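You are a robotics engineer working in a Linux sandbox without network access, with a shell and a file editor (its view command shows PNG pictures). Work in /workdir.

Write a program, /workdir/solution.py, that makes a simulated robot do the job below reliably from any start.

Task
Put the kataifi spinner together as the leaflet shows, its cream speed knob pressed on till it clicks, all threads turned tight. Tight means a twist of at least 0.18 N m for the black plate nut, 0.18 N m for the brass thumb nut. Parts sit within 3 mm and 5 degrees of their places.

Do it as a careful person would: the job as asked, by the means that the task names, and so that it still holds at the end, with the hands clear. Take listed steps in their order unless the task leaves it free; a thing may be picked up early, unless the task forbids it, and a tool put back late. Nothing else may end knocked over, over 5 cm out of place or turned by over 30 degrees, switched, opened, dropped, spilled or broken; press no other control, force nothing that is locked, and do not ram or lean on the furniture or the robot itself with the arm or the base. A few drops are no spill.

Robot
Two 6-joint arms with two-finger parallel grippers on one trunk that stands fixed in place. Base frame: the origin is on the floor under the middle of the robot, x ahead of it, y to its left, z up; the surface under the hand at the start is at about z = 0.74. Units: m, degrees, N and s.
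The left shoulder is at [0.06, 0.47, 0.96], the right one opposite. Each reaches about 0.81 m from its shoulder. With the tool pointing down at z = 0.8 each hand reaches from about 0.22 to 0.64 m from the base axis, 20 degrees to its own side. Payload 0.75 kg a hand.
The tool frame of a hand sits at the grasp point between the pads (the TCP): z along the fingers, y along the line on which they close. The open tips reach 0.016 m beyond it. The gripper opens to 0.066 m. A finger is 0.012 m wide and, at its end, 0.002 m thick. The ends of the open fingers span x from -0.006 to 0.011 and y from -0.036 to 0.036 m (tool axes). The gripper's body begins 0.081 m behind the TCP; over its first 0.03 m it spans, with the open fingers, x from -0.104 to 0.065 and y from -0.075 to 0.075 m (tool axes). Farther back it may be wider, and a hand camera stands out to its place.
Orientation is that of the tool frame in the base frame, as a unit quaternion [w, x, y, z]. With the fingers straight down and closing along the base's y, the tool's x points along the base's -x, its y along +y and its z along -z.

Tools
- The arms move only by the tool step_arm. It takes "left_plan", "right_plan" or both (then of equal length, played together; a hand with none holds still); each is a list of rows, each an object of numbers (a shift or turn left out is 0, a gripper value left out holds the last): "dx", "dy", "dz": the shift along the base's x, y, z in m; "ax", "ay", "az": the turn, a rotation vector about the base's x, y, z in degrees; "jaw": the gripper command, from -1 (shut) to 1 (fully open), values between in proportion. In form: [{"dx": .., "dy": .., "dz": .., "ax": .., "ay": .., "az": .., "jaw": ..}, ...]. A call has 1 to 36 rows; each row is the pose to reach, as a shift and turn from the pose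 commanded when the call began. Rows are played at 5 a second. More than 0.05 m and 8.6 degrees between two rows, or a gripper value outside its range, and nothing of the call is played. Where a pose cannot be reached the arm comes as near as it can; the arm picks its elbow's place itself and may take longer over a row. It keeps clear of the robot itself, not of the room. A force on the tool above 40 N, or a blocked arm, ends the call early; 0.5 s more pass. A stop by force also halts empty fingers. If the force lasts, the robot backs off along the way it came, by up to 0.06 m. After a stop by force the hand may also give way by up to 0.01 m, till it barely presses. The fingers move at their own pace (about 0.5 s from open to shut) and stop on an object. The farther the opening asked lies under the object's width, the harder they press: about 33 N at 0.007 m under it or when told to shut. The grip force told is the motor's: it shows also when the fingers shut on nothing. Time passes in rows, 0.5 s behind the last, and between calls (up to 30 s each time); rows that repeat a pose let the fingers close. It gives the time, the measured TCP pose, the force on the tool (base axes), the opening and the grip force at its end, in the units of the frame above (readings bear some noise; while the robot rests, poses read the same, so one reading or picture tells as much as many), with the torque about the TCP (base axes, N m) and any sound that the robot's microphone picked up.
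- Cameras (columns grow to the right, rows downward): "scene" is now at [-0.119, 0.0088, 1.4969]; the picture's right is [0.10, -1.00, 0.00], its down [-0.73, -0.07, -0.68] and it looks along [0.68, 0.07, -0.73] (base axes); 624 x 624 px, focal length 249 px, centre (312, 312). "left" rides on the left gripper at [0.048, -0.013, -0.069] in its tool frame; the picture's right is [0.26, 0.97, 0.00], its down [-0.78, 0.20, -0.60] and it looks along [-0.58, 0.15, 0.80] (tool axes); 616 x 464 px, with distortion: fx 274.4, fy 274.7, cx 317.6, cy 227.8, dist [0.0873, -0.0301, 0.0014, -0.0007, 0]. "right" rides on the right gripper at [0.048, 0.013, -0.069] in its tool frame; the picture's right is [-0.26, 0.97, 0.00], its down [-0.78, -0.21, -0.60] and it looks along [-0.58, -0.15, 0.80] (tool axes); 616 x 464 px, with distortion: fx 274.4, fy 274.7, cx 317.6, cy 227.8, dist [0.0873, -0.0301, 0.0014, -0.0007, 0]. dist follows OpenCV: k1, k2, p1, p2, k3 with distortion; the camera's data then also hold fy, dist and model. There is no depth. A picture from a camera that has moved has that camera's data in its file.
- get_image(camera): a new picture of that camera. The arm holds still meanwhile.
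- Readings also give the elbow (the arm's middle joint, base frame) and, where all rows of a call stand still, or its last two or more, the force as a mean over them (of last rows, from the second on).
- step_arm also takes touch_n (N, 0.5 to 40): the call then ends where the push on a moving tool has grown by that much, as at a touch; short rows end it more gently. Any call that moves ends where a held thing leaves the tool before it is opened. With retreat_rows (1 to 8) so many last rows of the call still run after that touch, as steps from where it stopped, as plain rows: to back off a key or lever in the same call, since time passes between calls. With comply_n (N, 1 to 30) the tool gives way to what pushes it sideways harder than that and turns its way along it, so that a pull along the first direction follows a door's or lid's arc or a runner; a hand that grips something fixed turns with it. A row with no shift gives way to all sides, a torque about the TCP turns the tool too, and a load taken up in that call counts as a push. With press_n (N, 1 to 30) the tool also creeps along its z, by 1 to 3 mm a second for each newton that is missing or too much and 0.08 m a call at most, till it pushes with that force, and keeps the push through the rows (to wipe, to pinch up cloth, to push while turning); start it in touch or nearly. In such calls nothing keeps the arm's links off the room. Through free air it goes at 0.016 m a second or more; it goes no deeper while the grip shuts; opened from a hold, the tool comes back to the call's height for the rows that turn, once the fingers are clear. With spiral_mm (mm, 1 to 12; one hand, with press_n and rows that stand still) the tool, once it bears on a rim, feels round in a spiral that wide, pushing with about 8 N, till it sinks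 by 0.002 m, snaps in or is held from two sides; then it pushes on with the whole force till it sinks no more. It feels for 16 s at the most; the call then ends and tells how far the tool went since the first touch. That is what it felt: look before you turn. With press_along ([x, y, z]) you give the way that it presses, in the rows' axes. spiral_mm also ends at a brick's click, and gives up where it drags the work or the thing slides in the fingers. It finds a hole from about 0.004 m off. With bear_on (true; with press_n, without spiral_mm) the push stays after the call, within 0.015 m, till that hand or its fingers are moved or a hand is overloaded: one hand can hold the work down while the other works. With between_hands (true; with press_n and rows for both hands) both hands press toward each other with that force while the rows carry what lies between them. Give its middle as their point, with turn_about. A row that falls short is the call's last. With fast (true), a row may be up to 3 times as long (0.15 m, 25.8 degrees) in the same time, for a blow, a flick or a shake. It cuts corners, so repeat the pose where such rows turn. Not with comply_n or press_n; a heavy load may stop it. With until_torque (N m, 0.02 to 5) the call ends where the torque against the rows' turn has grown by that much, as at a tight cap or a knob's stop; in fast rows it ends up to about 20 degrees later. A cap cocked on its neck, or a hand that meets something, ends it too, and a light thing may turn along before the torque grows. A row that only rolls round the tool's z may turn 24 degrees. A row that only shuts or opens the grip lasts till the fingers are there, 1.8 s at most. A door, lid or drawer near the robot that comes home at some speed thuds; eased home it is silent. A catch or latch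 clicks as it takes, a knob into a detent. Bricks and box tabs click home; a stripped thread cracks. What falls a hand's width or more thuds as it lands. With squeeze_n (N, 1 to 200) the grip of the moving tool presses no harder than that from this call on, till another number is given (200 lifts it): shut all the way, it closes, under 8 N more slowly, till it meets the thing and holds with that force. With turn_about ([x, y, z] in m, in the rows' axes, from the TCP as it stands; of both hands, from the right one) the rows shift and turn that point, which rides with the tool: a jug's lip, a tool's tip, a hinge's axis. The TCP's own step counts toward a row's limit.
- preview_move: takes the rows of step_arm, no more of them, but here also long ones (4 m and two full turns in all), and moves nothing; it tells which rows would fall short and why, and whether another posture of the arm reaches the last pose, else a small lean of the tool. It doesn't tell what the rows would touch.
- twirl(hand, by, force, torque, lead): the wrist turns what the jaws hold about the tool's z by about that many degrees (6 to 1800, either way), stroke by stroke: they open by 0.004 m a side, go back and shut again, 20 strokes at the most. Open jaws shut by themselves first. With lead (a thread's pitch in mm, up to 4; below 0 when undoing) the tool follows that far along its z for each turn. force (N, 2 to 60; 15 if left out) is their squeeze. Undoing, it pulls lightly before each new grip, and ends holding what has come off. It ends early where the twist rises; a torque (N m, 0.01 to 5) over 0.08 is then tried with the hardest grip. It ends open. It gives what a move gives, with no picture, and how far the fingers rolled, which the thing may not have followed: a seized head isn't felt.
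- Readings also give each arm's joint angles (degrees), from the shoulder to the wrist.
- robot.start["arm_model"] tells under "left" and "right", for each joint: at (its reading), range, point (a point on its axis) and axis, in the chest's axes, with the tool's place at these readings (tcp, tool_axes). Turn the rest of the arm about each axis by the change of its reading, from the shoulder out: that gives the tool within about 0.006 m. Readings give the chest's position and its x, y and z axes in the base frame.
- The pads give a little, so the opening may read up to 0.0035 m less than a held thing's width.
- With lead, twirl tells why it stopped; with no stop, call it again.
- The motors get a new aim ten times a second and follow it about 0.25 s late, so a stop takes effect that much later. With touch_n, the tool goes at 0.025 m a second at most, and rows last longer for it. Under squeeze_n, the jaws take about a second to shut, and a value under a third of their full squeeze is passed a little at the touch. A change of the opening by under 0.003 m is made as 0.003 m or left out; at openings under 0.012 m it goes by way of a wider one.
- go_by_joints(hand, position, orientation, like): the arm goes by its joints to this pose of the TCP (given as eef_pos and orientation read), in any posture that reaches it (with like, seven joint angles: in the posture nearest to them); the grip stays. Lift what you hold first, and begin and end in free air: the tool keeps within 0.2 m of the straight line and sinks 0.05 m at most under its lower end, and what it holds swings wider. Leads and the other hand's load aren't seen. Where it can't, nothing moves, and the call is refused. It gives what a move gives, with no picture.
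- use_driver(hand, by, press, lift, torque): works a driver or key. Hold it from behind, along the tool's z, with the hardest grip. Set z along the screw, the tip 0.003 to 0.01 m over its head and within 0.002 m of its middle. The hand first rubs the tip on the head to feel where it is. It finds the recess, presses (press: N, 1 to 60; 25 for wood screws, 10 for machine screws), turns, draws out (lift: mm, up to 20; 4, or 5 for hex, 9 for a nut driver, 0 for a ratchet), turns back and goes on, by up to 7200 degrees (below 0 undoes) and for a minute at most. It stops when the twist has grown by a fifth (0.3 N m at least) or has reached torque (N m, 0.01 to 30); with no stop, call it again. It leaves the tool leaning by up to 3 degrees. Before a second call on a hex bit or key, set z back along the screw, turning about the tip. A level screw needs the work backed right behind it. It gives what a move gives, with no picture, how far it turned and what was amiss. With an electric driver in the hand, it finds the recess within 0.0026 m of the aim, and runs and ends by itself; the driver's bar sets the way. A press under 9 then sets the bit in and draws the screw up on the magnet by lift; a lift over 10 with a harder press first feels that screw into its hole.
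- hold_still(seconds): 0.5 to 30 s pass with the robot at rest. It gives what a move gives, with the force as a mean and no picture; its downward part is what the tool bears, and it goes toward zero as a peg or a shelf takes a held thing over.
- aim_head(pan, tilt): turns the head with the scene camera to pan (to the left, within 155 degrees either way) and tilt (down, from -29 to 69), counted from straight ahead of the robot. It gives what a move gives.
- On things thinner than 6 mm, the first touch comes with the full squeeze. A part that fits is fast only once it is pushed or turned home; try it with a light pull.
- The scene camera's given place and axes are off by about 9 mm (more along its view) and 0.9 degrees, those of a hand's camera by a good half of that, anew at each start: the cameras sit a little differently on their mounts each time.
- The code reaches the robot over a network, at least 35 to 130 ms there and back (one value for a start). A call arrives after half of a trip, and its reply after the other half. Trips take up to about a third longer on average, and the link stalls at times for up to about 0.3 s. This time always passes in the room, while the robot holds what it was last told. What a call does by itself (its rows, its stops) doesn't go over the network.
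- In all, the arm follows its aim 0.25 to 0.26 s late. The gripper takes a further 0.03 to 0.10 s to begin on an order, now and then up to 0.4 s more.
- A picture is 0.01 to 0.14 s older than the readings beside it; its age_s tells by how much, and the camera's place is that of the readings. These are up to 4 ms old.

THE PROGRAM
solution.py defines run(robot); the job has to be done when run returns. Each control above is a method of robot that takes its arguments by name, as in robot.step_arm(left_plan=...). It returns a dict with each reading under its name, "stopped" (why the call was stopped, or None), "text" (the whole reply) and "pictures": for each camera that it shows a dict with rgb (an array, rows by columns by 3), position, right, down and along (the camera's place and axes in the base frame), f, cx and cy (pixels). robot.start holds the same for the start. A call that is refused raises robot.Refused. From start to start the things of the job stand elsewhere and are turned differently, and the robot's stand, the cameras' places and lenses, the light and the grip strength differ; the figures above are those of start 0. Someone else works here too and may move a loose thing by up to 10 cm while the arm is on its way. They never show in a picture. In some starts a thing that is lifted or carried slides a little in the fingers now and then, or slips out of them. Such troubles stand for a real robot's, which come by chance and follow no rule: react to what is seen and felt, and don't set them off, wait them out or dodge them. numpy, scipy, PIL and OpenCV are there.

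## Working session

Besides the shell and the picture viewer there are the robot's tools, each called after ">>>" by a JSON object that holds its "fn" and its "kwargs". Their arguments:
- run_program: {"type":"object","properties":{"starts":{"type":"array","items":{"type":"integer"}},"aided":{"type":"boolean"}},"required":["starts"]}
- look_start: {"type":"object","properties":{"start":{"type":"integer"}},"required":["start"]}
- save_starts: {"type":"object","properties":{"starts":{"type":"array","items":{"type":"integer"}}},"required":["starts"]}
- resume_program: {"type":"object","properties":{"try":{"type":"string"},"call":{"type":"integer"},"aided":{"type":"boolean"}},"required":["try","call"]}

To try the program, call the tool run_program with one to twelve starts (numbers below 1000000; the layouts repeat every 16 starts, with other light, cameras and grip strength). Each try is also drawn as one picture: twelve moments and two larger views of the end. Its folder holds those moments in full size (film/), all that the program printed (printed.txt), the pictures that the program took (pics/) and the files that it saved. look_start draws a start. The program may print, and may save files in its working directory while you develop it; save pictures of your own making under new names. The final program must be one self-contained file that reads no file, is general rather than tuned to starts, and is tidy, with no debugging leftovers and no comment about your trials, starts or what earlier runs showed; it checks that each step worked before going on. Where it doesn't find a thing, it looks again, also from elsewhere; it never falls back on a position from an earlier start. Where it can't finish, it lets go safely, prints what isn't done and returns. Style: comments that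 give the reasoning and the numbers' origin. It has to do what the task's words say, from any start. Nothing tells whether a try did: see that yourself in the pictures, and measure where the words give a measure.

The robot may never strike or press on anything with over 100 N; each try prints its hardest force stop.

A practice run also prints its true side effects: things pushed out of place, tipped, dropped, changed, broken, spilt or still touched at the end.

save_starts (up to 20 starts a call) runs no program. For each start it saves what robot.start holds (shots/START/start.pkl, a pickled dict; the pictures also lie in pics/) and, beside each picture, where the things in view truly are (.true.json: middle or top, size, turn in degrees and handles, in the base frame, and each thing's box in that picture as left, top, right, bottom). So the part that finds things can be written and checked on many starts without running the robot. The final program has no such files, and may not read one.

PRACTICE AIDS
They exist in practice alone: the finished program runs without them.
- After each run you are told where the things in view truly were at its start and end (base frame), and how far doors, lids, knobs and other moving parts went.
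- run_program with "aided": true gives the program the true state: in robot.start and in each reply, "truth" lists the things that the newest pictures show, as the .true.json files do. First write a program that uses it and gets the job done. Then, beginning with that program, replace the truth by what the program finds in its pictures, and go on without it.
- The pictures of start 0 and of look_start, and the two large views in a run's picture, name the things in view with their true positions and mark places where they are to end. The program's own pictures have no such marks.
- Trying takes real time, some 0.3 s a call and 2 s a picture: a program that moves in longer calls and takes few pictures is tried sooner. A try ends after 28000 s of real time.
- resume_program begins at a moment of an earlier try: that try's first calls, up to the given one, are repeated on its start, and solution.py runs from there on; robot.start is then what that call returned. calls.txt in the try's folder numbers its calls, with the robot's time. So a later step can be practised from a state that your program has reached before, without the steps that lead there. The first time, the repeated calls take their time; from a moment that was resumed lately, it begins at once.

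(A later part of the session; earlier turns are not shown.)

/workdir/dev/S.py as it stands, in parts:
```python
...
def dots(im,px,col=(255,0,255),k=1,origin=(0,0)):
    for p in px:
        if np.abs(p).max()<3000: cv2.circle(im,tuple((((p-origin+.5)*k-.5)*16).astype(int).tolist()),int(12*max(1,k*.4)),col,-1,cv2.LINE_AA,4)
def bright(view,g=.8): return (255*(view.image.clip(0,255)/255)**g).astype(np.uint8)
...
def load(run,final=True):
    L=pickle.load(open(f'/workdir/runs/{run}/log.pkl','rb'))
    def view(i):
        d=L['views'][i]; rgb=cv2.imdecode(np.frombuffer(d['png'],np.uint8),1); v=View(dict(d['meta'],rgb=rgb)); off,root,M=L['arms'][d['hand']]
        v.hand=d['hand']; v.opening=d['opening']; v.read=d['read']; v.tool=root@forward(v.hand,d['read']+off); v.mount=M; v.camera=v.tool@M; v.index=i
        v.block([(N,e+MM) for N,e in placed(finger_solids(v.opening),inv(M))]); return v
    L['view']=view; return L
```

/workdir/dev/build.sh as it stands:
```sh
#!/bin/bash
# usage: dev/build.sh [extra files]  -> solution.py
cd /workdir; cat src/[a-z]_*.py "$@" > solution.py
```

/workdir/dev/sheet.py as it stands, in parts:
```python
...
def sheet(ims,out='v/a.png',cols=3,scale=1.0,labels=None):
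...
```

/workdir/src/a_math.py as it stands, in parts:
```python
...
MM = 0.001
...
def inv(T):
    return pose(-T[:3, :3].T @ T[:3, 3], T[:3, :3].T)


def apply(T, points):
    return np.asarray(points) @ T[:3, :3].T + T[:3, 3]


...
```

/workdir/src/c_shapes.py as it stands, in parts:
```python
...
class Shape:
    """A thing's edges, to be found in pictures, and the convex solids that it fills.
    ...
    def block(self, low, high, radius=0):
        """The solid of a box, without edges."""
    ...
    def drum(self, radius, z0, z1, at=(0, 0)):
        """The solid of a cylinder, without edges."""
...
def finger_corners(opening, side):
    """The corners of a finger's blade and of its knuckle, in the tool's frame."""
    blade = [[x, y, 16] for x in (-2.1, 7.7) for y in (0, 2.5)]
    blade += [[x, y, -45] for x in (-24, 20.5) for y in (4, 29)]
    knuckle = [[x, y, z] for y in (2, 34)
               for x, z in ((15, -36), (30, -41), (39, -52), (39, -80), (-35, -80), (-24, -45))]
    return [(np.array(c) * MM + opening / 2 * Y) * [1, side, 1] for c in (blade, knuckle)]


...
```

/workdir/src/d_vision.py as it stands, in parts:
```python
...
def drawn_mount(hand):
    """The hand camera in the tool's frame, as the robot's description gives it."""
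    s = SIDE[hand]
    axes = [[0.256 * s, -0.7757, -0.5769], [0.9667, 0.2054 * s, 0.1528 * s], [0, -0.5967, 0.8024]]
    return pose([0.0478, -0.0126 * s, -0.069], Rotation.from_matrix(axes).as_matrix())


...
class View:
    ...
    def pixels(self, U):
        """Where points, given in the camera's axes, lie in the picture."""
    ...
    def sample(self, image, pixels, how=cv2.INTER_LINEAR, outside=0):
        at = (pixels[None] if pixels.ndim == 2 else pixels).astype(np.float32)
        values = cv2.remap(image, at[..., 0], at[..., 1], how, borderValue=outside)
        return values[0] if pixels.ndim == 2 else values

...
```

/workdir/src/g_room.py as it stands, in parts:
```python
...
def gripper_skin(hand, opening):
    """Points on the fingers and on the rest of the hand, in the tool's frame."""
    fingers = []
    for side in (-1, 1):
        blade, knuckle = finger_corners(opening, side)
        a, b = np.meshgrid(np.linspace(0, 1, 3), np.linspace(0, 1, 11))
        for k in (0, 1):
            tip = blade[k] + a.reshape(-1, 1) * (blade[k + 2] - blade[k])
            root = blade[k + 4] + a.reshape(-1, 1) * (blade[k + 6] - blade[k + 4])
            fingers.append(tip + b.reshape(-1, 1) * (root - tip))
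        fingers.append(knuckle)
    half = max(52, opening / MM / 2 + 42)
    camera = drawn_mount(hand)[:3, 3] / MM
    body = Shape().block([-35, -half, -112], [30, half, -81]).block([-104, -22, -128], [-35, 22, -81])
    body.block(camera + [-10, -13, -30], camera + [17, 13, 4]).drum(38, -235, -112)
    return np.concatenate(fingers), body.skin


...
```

>>> {"fn": "run_program", "kwargs": {"starts": [0,5,10], "aided": true}}

```text
start 0: the program ran to its end; ended at 162 s after 95 calls; force stops 0; side effects: none; picture: runs/011_start0/film.png
truly, at the start (base frame, m): spinner base middle [0.529, 0.078, 0.815], turned -91.0 degrees; black drive hub middle [0.455, 0.285, 0.747], turned -165.0 degrees; copper hot plate middle [0.605, 0.478, 0.751], turned -58.0 degrees; spacer sleeve middle [0.371, 0.412, 0.771], turned 9.0 degrees; spacer sleeve middle [0.315, 0.268, 0.771], turned -144.0 degrees; brass nozzle middle [0.378, 0.272, 0.745], turned -7.0 degrees; brass nozzle middle [0.292, 0.445, 0.746], turned -168.0 degrees; brass nozzle middle [0.38, 0.174, 0.746], turned -171.0 degrees; brass nozzle middle [0.403, 0.348, 0.746], turned -87.0 degrees; brass nozzle middle [0.381, 0.112, 0.746], turned 23.0 degrees; brass nozzle middle [0.287, 0.08, 0.746], turned -125.0 degrees; nozzle bar middle [0.476, -0.137, 0.745], turned -4.0 degrees; white batter hopper middle [0.496, -0.22, 0.768], turned 2.0 degrees; hopper lid middle [0.49, -0.295, 0.754], turned 0.0 degrees; black plate nut middle [0.388, 0.524, 0.749], turned -156.0 degrees; brass thumb nut middle [0.412, -0.373, 0.752], turned -113.0 degrees
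truly, at the end (base frame, m): spinner base middle [0.529, 0.078, 0.815], turned -91.0 degrees; black drive hub middle [0.455, 0.285, 0.747], turned -165.0 degrees; copper hot plate middle [0.605, 0.478, 0.751], turned -58.0 degrees; spacer sleeve middle [0.371, 0.412, 0.771], turned 9.0 degrees; spacer sleeve middle [0.315, 0.268, 0.771], turned -144.0 degrees; brass nozzle middle [0.378, 0.272, 0.745], turned -7.0 degrees; brass nozzle middle [0.292, 0.445, 0.746], turned -168.0 degrees; brass nozzle middle [0.38, 0.174, 0.746], turned -171.0 degrees; brass nozzle middle [0.403, 0.348, 0.746], turned -87.0 degrees; brass nozzle middle [0.287, 0.08, 0.746], turned -125.0 degrees; nozzle bar middle [0.476, -0.137, 0.745], turned -4.0 degrees; white batter hopper middle [0.496, -0.22, 0.768], turned 2.0 degrees; hopper lid middle [0.49, -0.295, 0.754], turned 0.0 degrees; black plate nut middle [0.388, 0.524, 0.749], turned -156.0 degrees; brass thumb nut middle [0.412, -0.373, 0.752], turned -113.0 degrees; brass thumb nut middle [0.561, -0.358, 0.752], turned 165.0 degrees
left [-23.   0. 117. -46.  39.  -2.] False [0. 0. 0. 0. 0. 0.] [0.543  0.0963]
left [-61.  55.  37.  50.  96.  79.] True [ 0.59 -0.01  0.07  2.67  1.16  0.16] [0.5356 0.0912]
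left [-10.  49.  36. -48. 102. -52.] True [ 0.57 -0.42  0.24  2.68  1.24  0.31] [0.5352 0.0922]
left [ -67.   20.   89.   44.   56. -157.] True [ 0.57 -0.37  0.09  2.69  1.21  0.33] [0.5356 0.092 ]
left [-63.   2. 129.  97.  31. 114.] True [ 0.57 -0.41  0.09  2.7   1.22  0.31] [0.5355 0.092 ]
left [-39.  17.  76.   7.  59. 150.] True [ 0.56 -0.3   0.01  2.67  1.21  0.32] [0.5356 0.0919]
right [37. 21. 93. 53. 40. 19.] True [-0.24  0.13 -0.59  0.44  2.79 -0.9 ] [0.5238 0.0781]
right [  78.   47.   56.  -61.   68. -143.] True [-0.68 -0.12 -0.02  1.07  3.11 -1.75] [0.5235 0.0763]
right [  29.   47.   40.   29.   73. -143.] True [-0.68  0.25 -0.44  0.9   3.18 -2.02] [0.5243 0.0774]
right [ 70.  46.  43. -29.  71. 114.] True [-0.68  0.17 -0.45  0.92  3.21 -1.99] [0.5242 0.0774]
right [ 29.  45.  43.  40.  70. 132.] True [-0.67  0.13 -0.45  0.91  3.23 -1.97] [0.5243 0.0774]
cpu 4 pictures 26

start 5: the program ran to its end; ended at 106 s after 67 calls; force stops 0; side effects: none; picture: runs/011_start5/film.png
truly, at the start (base frame, m): spinner base middle [0.48, -0.021, 0.815], turned 86.0 degrees; black drive hub middle [0.296, 0.182, 0.747], turned -111.0 degrees; copper hot plate middle [0.553, 0.318, 0.751], turned 56.0 degrees; spacer sleeve middle [0.304, 0.363, 0.771], turned -85.0 degrees; spacer sleeve middle [0.374, 0.309, 0.771], turned -141.0 degrees; brass nozzle middle [0.335, -0.126, 0.745], turned -165.0 degrees; brass nozzle middle [0.318, -0.175, 0.746], turned 86.0 degrees; brass nozzle middle [0.259, 0.113, 0.746], turned 131.0 degrees; brass nozzle middle [0.364, -0.009, 0.745], turned 175.0 degrees; brass nozzle middle [0.334, 0.025, 0.745], turned 133.0 degrees; brass nozzle middle [0.249, -0.002, 0.746], turned 176.0 degrees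; nozzle bar middle [0.445, -0.275, 0.745], turned 0.0 degrees; white batter hopper middle [0.464, -0.34, 0.768], turned 2.0 degrees; hopper lid middle [0.48, -0.479, 0.754], turned 171.0 degrees; black plate nut middle [0.262, 0.293, 0.749], turned -60.0 degrees; brass thumb nut middle [0.315, -0.437, 0.752], turned -124.0 degrees
truly, at the end (base frame, m): spinner base middle [0.48, -0.021, 0.815], turned 86.0 degrees; black drive hub middle [0.296, 0.182, 0.747], turned -111.0 degrees; copper hot plate middle [0.553, 0.318, 0.751], turned 56.0 degrees; spacer sleeve middle [0.304, 0.363, 0.771], turned -85.0 degrees; spacer sleeve middle [0.374, 0.309, 0.771], turned -141.0 degrees; brass nozzle middle [0.335, -0.126, 0.745], turned -165.0 degrees; brass nozzle middle [0.318, -0.175, 0.746], turned 86.0 degrees; brass nozzle middle [0.259, 0.113, 0.746], turned 131.0 degrees; brass nozzle middle [0.364, -0.009, 0.745], turned 175.0 degrees; brass nozzle middle [0.334, 0.025, 0.745], turned 133.0 degrees; brass nozzle middle [0.249, -0.002, 0.746], turned 176.0 degrees; nozzle bar middle [0.445, -0.275, 0.745], turned 0.0 degrees; white batter hopper middle [0.464, -0.34, 0.768], turned 2.0 degrees; hopper lid middle [0.48, -0.479, 0.754], turned 171.0 degrees; black plate nut middle [0.262, 0.293, 0.749], turned -60.0 degrees; brass thumb nut middle [0.315, -0.437, 0.752], turned -124.0 degrees
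left [-36.   9. 102. -41.  44. -16.] True [ 0.54 -0.91 -0.99  0.04  2.54 -6.71] [ 0.4724 -0.017 ]
left [-78.  50.  38.  47.  91. 100.] True [ 0.04 -0.14 -0.52 -2.41 -0.24 -6.07] [ 0.4783 -0.0236]
left [-70.   6. 123.  99.  28. 117.] True [ 0.08  0.1  -0.59 -2.11 -0.53 -5.64] [ 0.4802 -0.0246]
left [ -76.   26.   78.   42.   58. -151.] True [ 0.09  0.1  -0.57 -1.98 -0.56 -5.49] [ 0.4806 -0.0247]
left [-34.  49.  37. -33.  82. -97.] True [ 0.14 -0.01 -0.49 -1.92 -0.61 -5.1 ] [ 0.4815 -0.0247]
right [ 29.   2. 115.  53.  39.   4.] True [-2.21 -0.56 -0.07  6.59 -0.88  1.81] [ 0.4854 -0.0196]
right [ 76.  46.  44. -49.  92. -96.] True [-1.97 -0.45 -0.69  6.72 -0.97  1.76] [ 0.487  -0.0172]
right [  25.   38.   52.   25.   84. -107.] True [-1.93 -0.21 -0.79  6.74 -0.92  1.79] [ 0.4861 -0.0173]
right [  65.    2.  126.  -89.   20. -146.] True [-1.91 -0.2  -0.73  6.75 -1.03  1.8 ] [ 0.4862 -0.0172]
right [ 74.  22.  87. -44.  55. 156.] True [-1.91 -0.16 -0.72  6.71 -1.03  1.79] [ 0.4862 -0.0173]
cpu 3 pictures 20

start 10: the program ran to its end; ended at 106 s after 67 calls; force stops 0; side effects: none; picture: runs/011_start10/film.png
truly, at the start (base frame, m): spinner base middle [0.517, 0.005, 0.815], turned -88.0 degrees; black drive hub middle [0.329, 0.188, 0.747], turned -94.0 degrees; copper hot plate middle [0.571, 0.349, 0.751], turned -173.0 degrees; spacer sleeve middle [0.317, 0.433, 0.771], turned -178.0 degrees; spacer sleeve middle [0.38, 0.251, 0.771], turned -109.0 degrees; brass nozzle middle [0.383, 0.192, 0.746], turned 180.0 degrees; brass nozzle middle [0.364, 0.379, 0.746], turned -21.0 degrees; brass nozzle middle [0.34, -0.159, 0.746], turned 52.0 degrees; brass nozzle middle [0.291, 0.123, 0.745], turned 121.0 degrees; brass nozzle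 middle [0.373, -0.022, 0.745], turned -14.0 degrees; brass nozzle middle [0.288, -0.084, 0.746], turned -171.0 degrees; nozzle bar middle [0.495, -0.225, 0.745], turned 0.0 degrees; white batter hopper middle [0.594, -0.303, 0.768], turned 2.0 degrees; hopper lid middle [0.526, -0.45, 0.754], turned -50.0 degrees; black plate nut middle [0.327, 0.282, 0.749], turned -71.0 degrees; brass thumb nut middle [0.386, -0.323, 0.752], turned -55.0 degrees
truly, at the end (base frame, m): spinner base middle [0.517, 0.005, 0.815], turned -88.0 degrees; black drive hub middle [0.329, 0.188, 0.747], turned -94.0 degrees; copper hot plate middle [0.571, 0.349, 0.751], turned -173.0 degrees; spacer sleeve middle [0.317, 0.433, 0.771], turned -178.0 degrees; spacer sleeve middle [0.38, 0.251, 0.771], turned -109.0 degrees; brass nozzle middle [0.383, 0.192, 0.746], turned 180.0 degrees; brass nozzle middle [0.364, 0.379, 0.746], turned -21.0 degrees; brass nozzle middle [0.34, -0.159, 0.746], turned 52.0 degrees; brass nozzle middle [0.291, 0.123, 0.745], turned 121.0 degrees; brass nozzle middle [0.288, -0.084, 0.746], turned -171.0 degrees; nozzle bar middle [0.495, -0.225, 0.745], turned 0.0 degrees; white batter hopper middle [0.594, -0.303, 0.768], turned 2.0 degrees; hopper lid middle [0.526, -0.45, 0.754], turned -50.0 degrees; black plate nut middle [0.327, 0.282, 0.749], turned -71.0 degrees; brass thumb nut middle [0.386, -0.323, 0.752], turned -55.0 degrees; brass thumb nut middle [0.401, -0.501, 0.752], turned -107.0 degrees
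left [-30.  14.  98. -40.  41. -13.] True [ 0.64 -0.12 -0.76  1.01  0.19 -2.14] [0.5304 0.0133]
left [-71.  44.  47.  48.  84. 118.] True [ 0.88 -0.81  0.1  -0.36  0.26 -0.49] [0.5252 0.0137]
left [-22.  46.  36. -25.  91. 104.] True [ 0.92 -0.37 -0.48 -0.15  0.32 -0.15] [0.5266 0.0123]
left [-53.  47.  36.   9.  83. -81.] True [ 0.9  -0.35 -0.5  -0.12  0.35 -0.21] [0.5267 0.0123]
left [-18.  43.  48. -49.  83. -86.] True [ 0.88 -0.51 -0.48 -0.04  0.35 -0.3 ] [0.5268 0.0126]
right [ 34.  12. 102.  40.  40.   9.] True [ 0.59  0.38 -0.33 -2.04  0.14  0.69] [0.5192 0.0045]
right [  72.   46.   44.  -49.   85. -117.] True [ 0.36  0.06 -0.13 -2.22  0.42  0.7 ] [0.5189 0.0031]
right [  66.    9.  120.  -96.   28. -119.] True [ 0.33  0.17 -0.2  -2.28  0.36  0.6 ] [0.5196 0.0034]
right [ 71.  29.  75. -41.  58. 150.] True [ 0.32  0.19 -0.21 -2.27  0.36  0.59] [0.5197 0.0035]
right [ 33.  43.  48.  28.  71. 118.] True [ 0.32  0.25 -0.2  -2.25  0.35  0.58] [0.5198 0.0034]
cpu 3 pictures 20
```

```bash
cd /workdir/dev && cat > t.py <<'E'
from S import *
L=load('011_start0')
ims=[]
for i,tool,op in L['notes']:
    v=L['view'](i); im=bright(v)
    f,b=gripper_skin('left',op)
    T=inv(v.camera)@tool
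    dots(im,v.pixels(apply(T,b)),(255,0,255)); dots(im,v.pixels(apply(T,f)),(0,255,0))
    ims.append(im)
print(len(ims))
sheet(ims[:4],cols=2)
E
python t.py
```

```text
5
```

View /workdir/v/a.png

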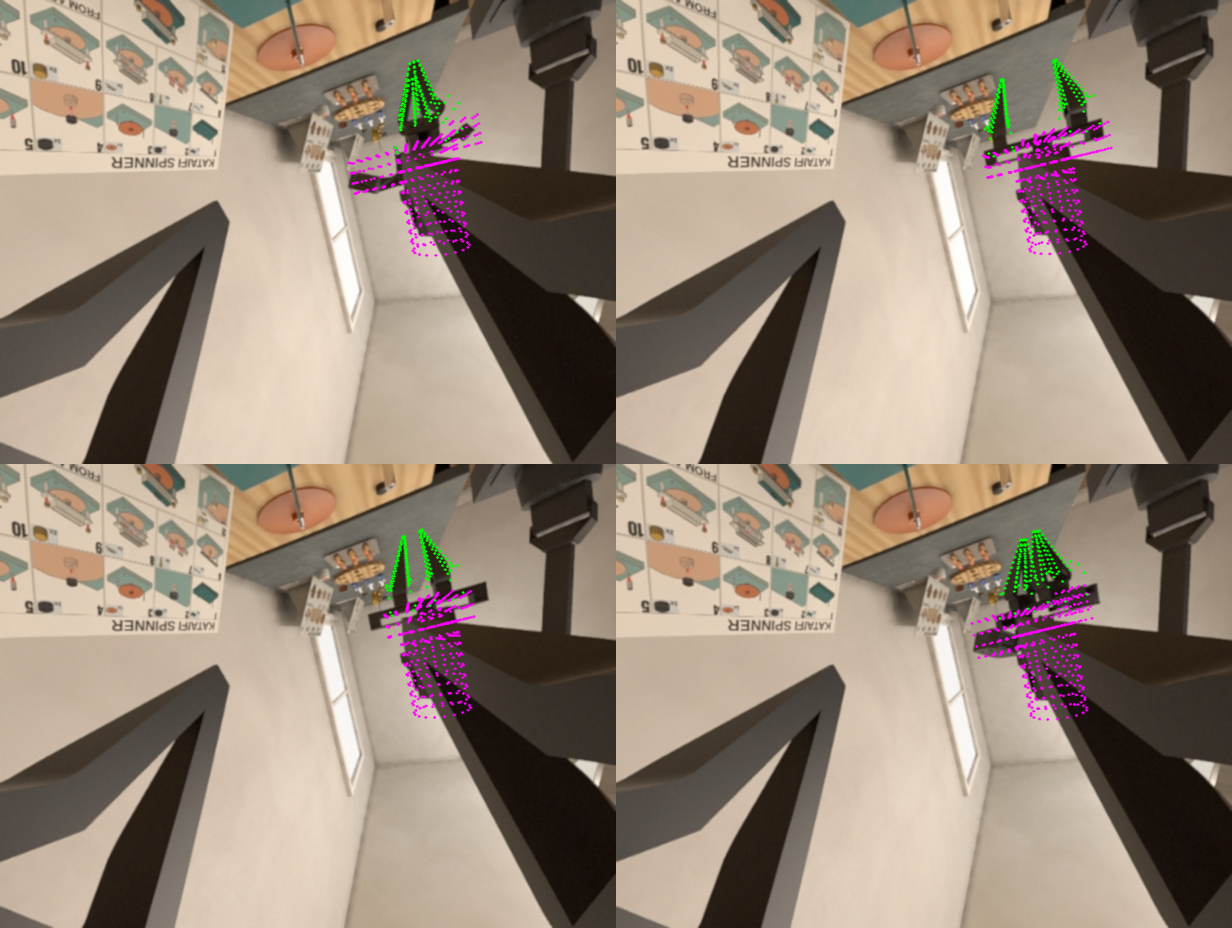

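```bash
cd /workdir/dev && cat > t.py <<'E'
from S import *
L=load('011_start0')
ims=[]
for k,(i,tool,op) in enumerate(L['notes']):
    if k not in (0,2,4): continue
    v=L['view'](i); im=bright(v,.5)
    T=inv(v.camera)@tool
    print(k,(inv(T)[:3,3]*1000).round())
    a=X if k in(0,4) else Y
    u,w=np.meshgrid(np.arange(-130,130,.6),np.arange(-230,30,.6))
    P=(u[...,None]*a+w[...,None]*Z)*MM
    o=v.sample(im,v.pixels(apply(T,P))).copy()
    for g in range(-120,130,20):
        c=int((g+130)/.6); o[::4,c]=(0,255,255); cv2.putText(o,str(g),(c-10,10),0,.3,(255,0,0))
    for g in range(-220,30,20):
        c=int((g+230)/.6); o[c,::4]=(0,255,255); cv2.putText(o,str(g),(0,c),0,.3,(255,0,0))
    ims.append(o)
sheet(ims,cols=3)
E
python t.py
```

```text
0 [ -29. -441. -110.]
2 [-441.   32. -112.]
4 [ 441.  -33. -111.]
```

View /workdir/v/a.png

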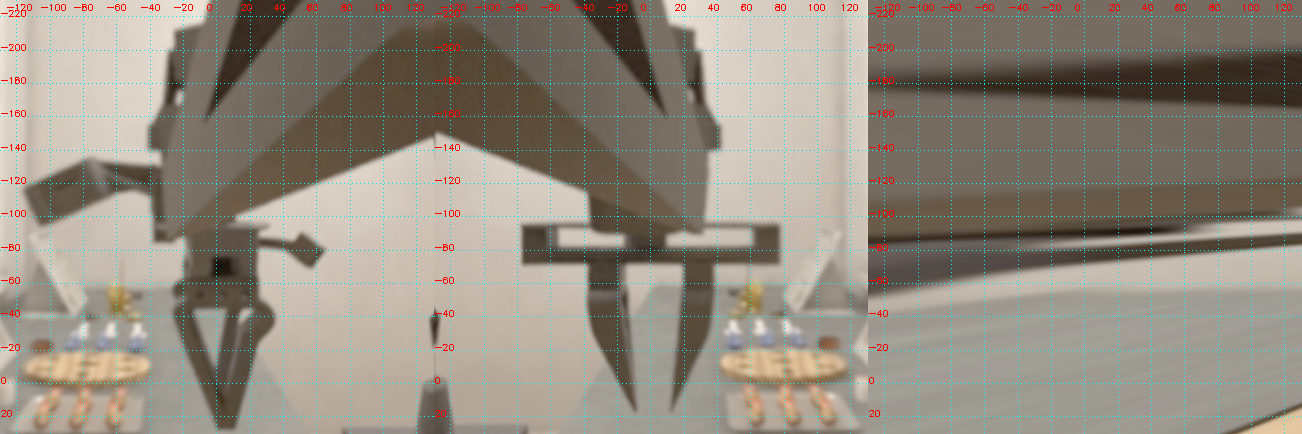

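```bash
cd /workdir && python - <<'E'
import re
s=open('src/g_room.py').read()
old=s[s.index("    half = max(52"):s.index("    return np.concatenate(fingers), body.skin")]
new='''    # The rail, the camera, the bracket opposite it and the motor, measured in the other hand's pictures.
    camera = drawn_mount(hand)[:3, 3] / MM
    body = Shape().block([-20, -76, -96], [20, 76, -74]).block(camera + [-22, -13, -21], camera + [17, 13, 1])
    body.block([-112, -22, -135], [-35, 22, -92]).drum(42, -235, -85)
'''
s=s.replace(old,new); open('src/g_room.py','w').write(s)
s=open('src/c_shapes.py').read()
s=s.replace("((15, -36), (30, -41), (39, -52), (39, -80), (-35, -80), (-24, -45))","((15, -36), (30, -41), (39, -52), (39, -80), (-35, -80), (-24, -45))")
open('src/c_shapes.py','w').write(s)
E
cd dev; cat > t.py <<'E'
from S import *
L=load('011_start10')
ims=[bright(L['view'](i)) for i in (9,10,11,17,18,19)]
sheet(ims,cols=2)
E
python t.py
```

```text
(no output)
```

View /workdir/v/a.png

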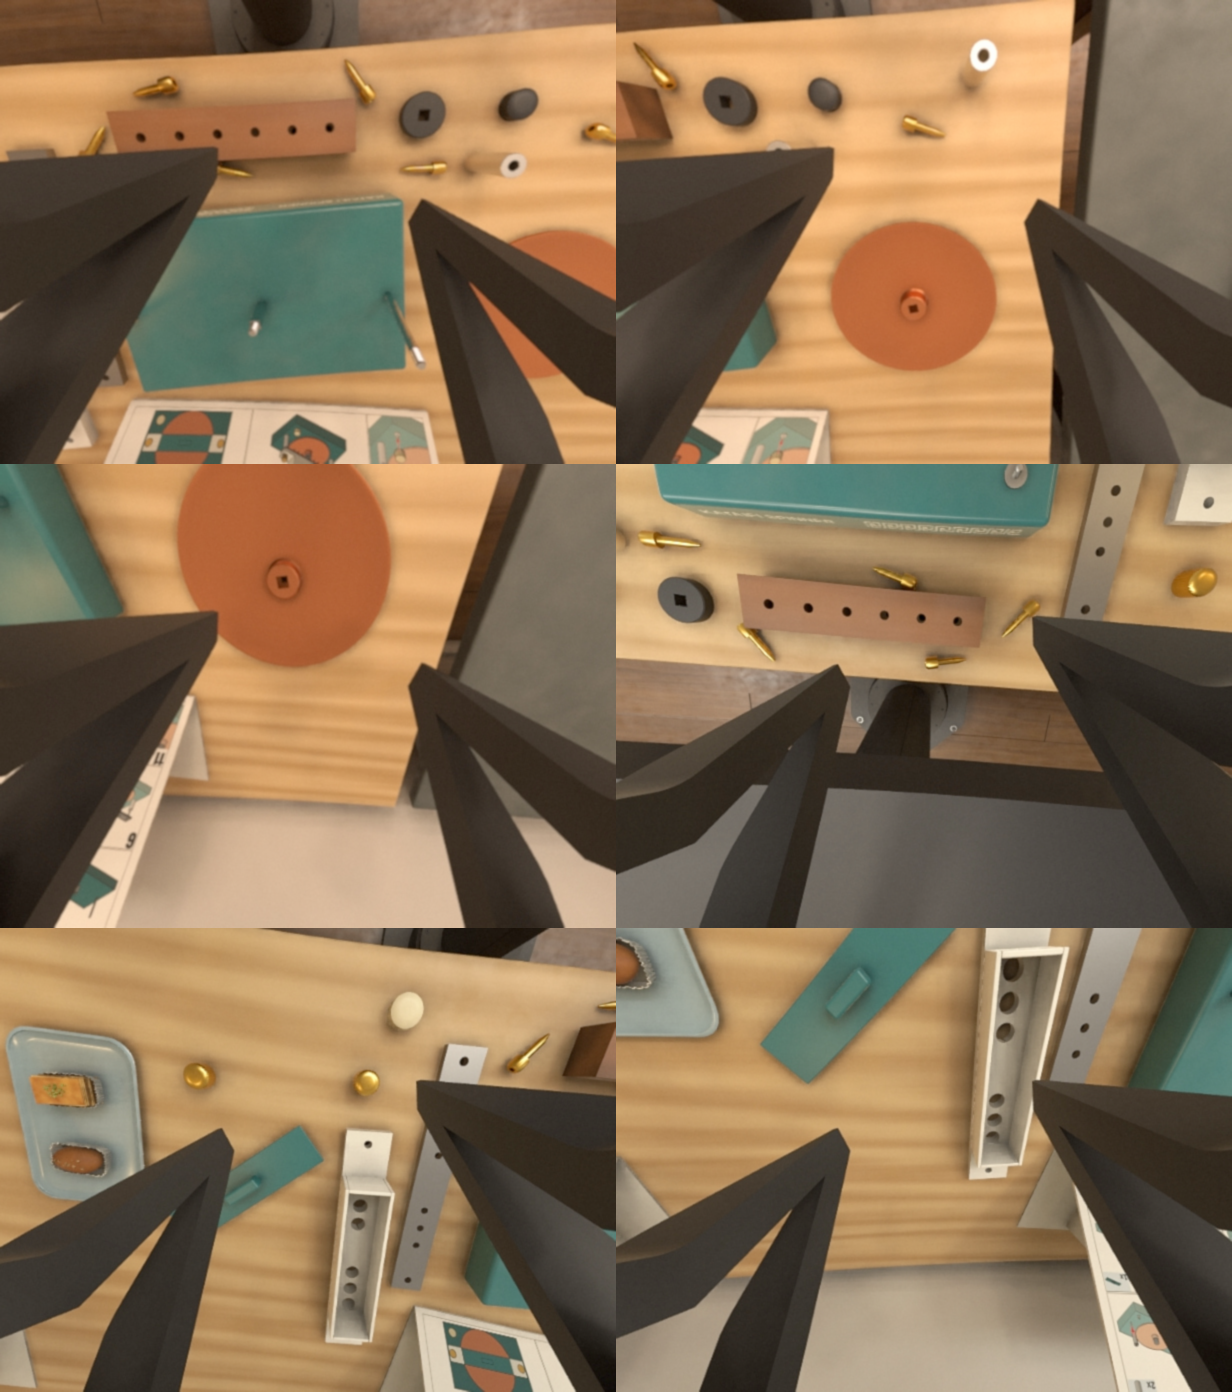

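```bash
cd /workdir && sed -i '/print(hand.name, hand.arm.joints.round()/d' src/h_job.py && dev/build.sh dev/dbg.py && python dev/mock.py | tail -2
```

```text
cpu 6 pictures 28
sim time 177.5
```

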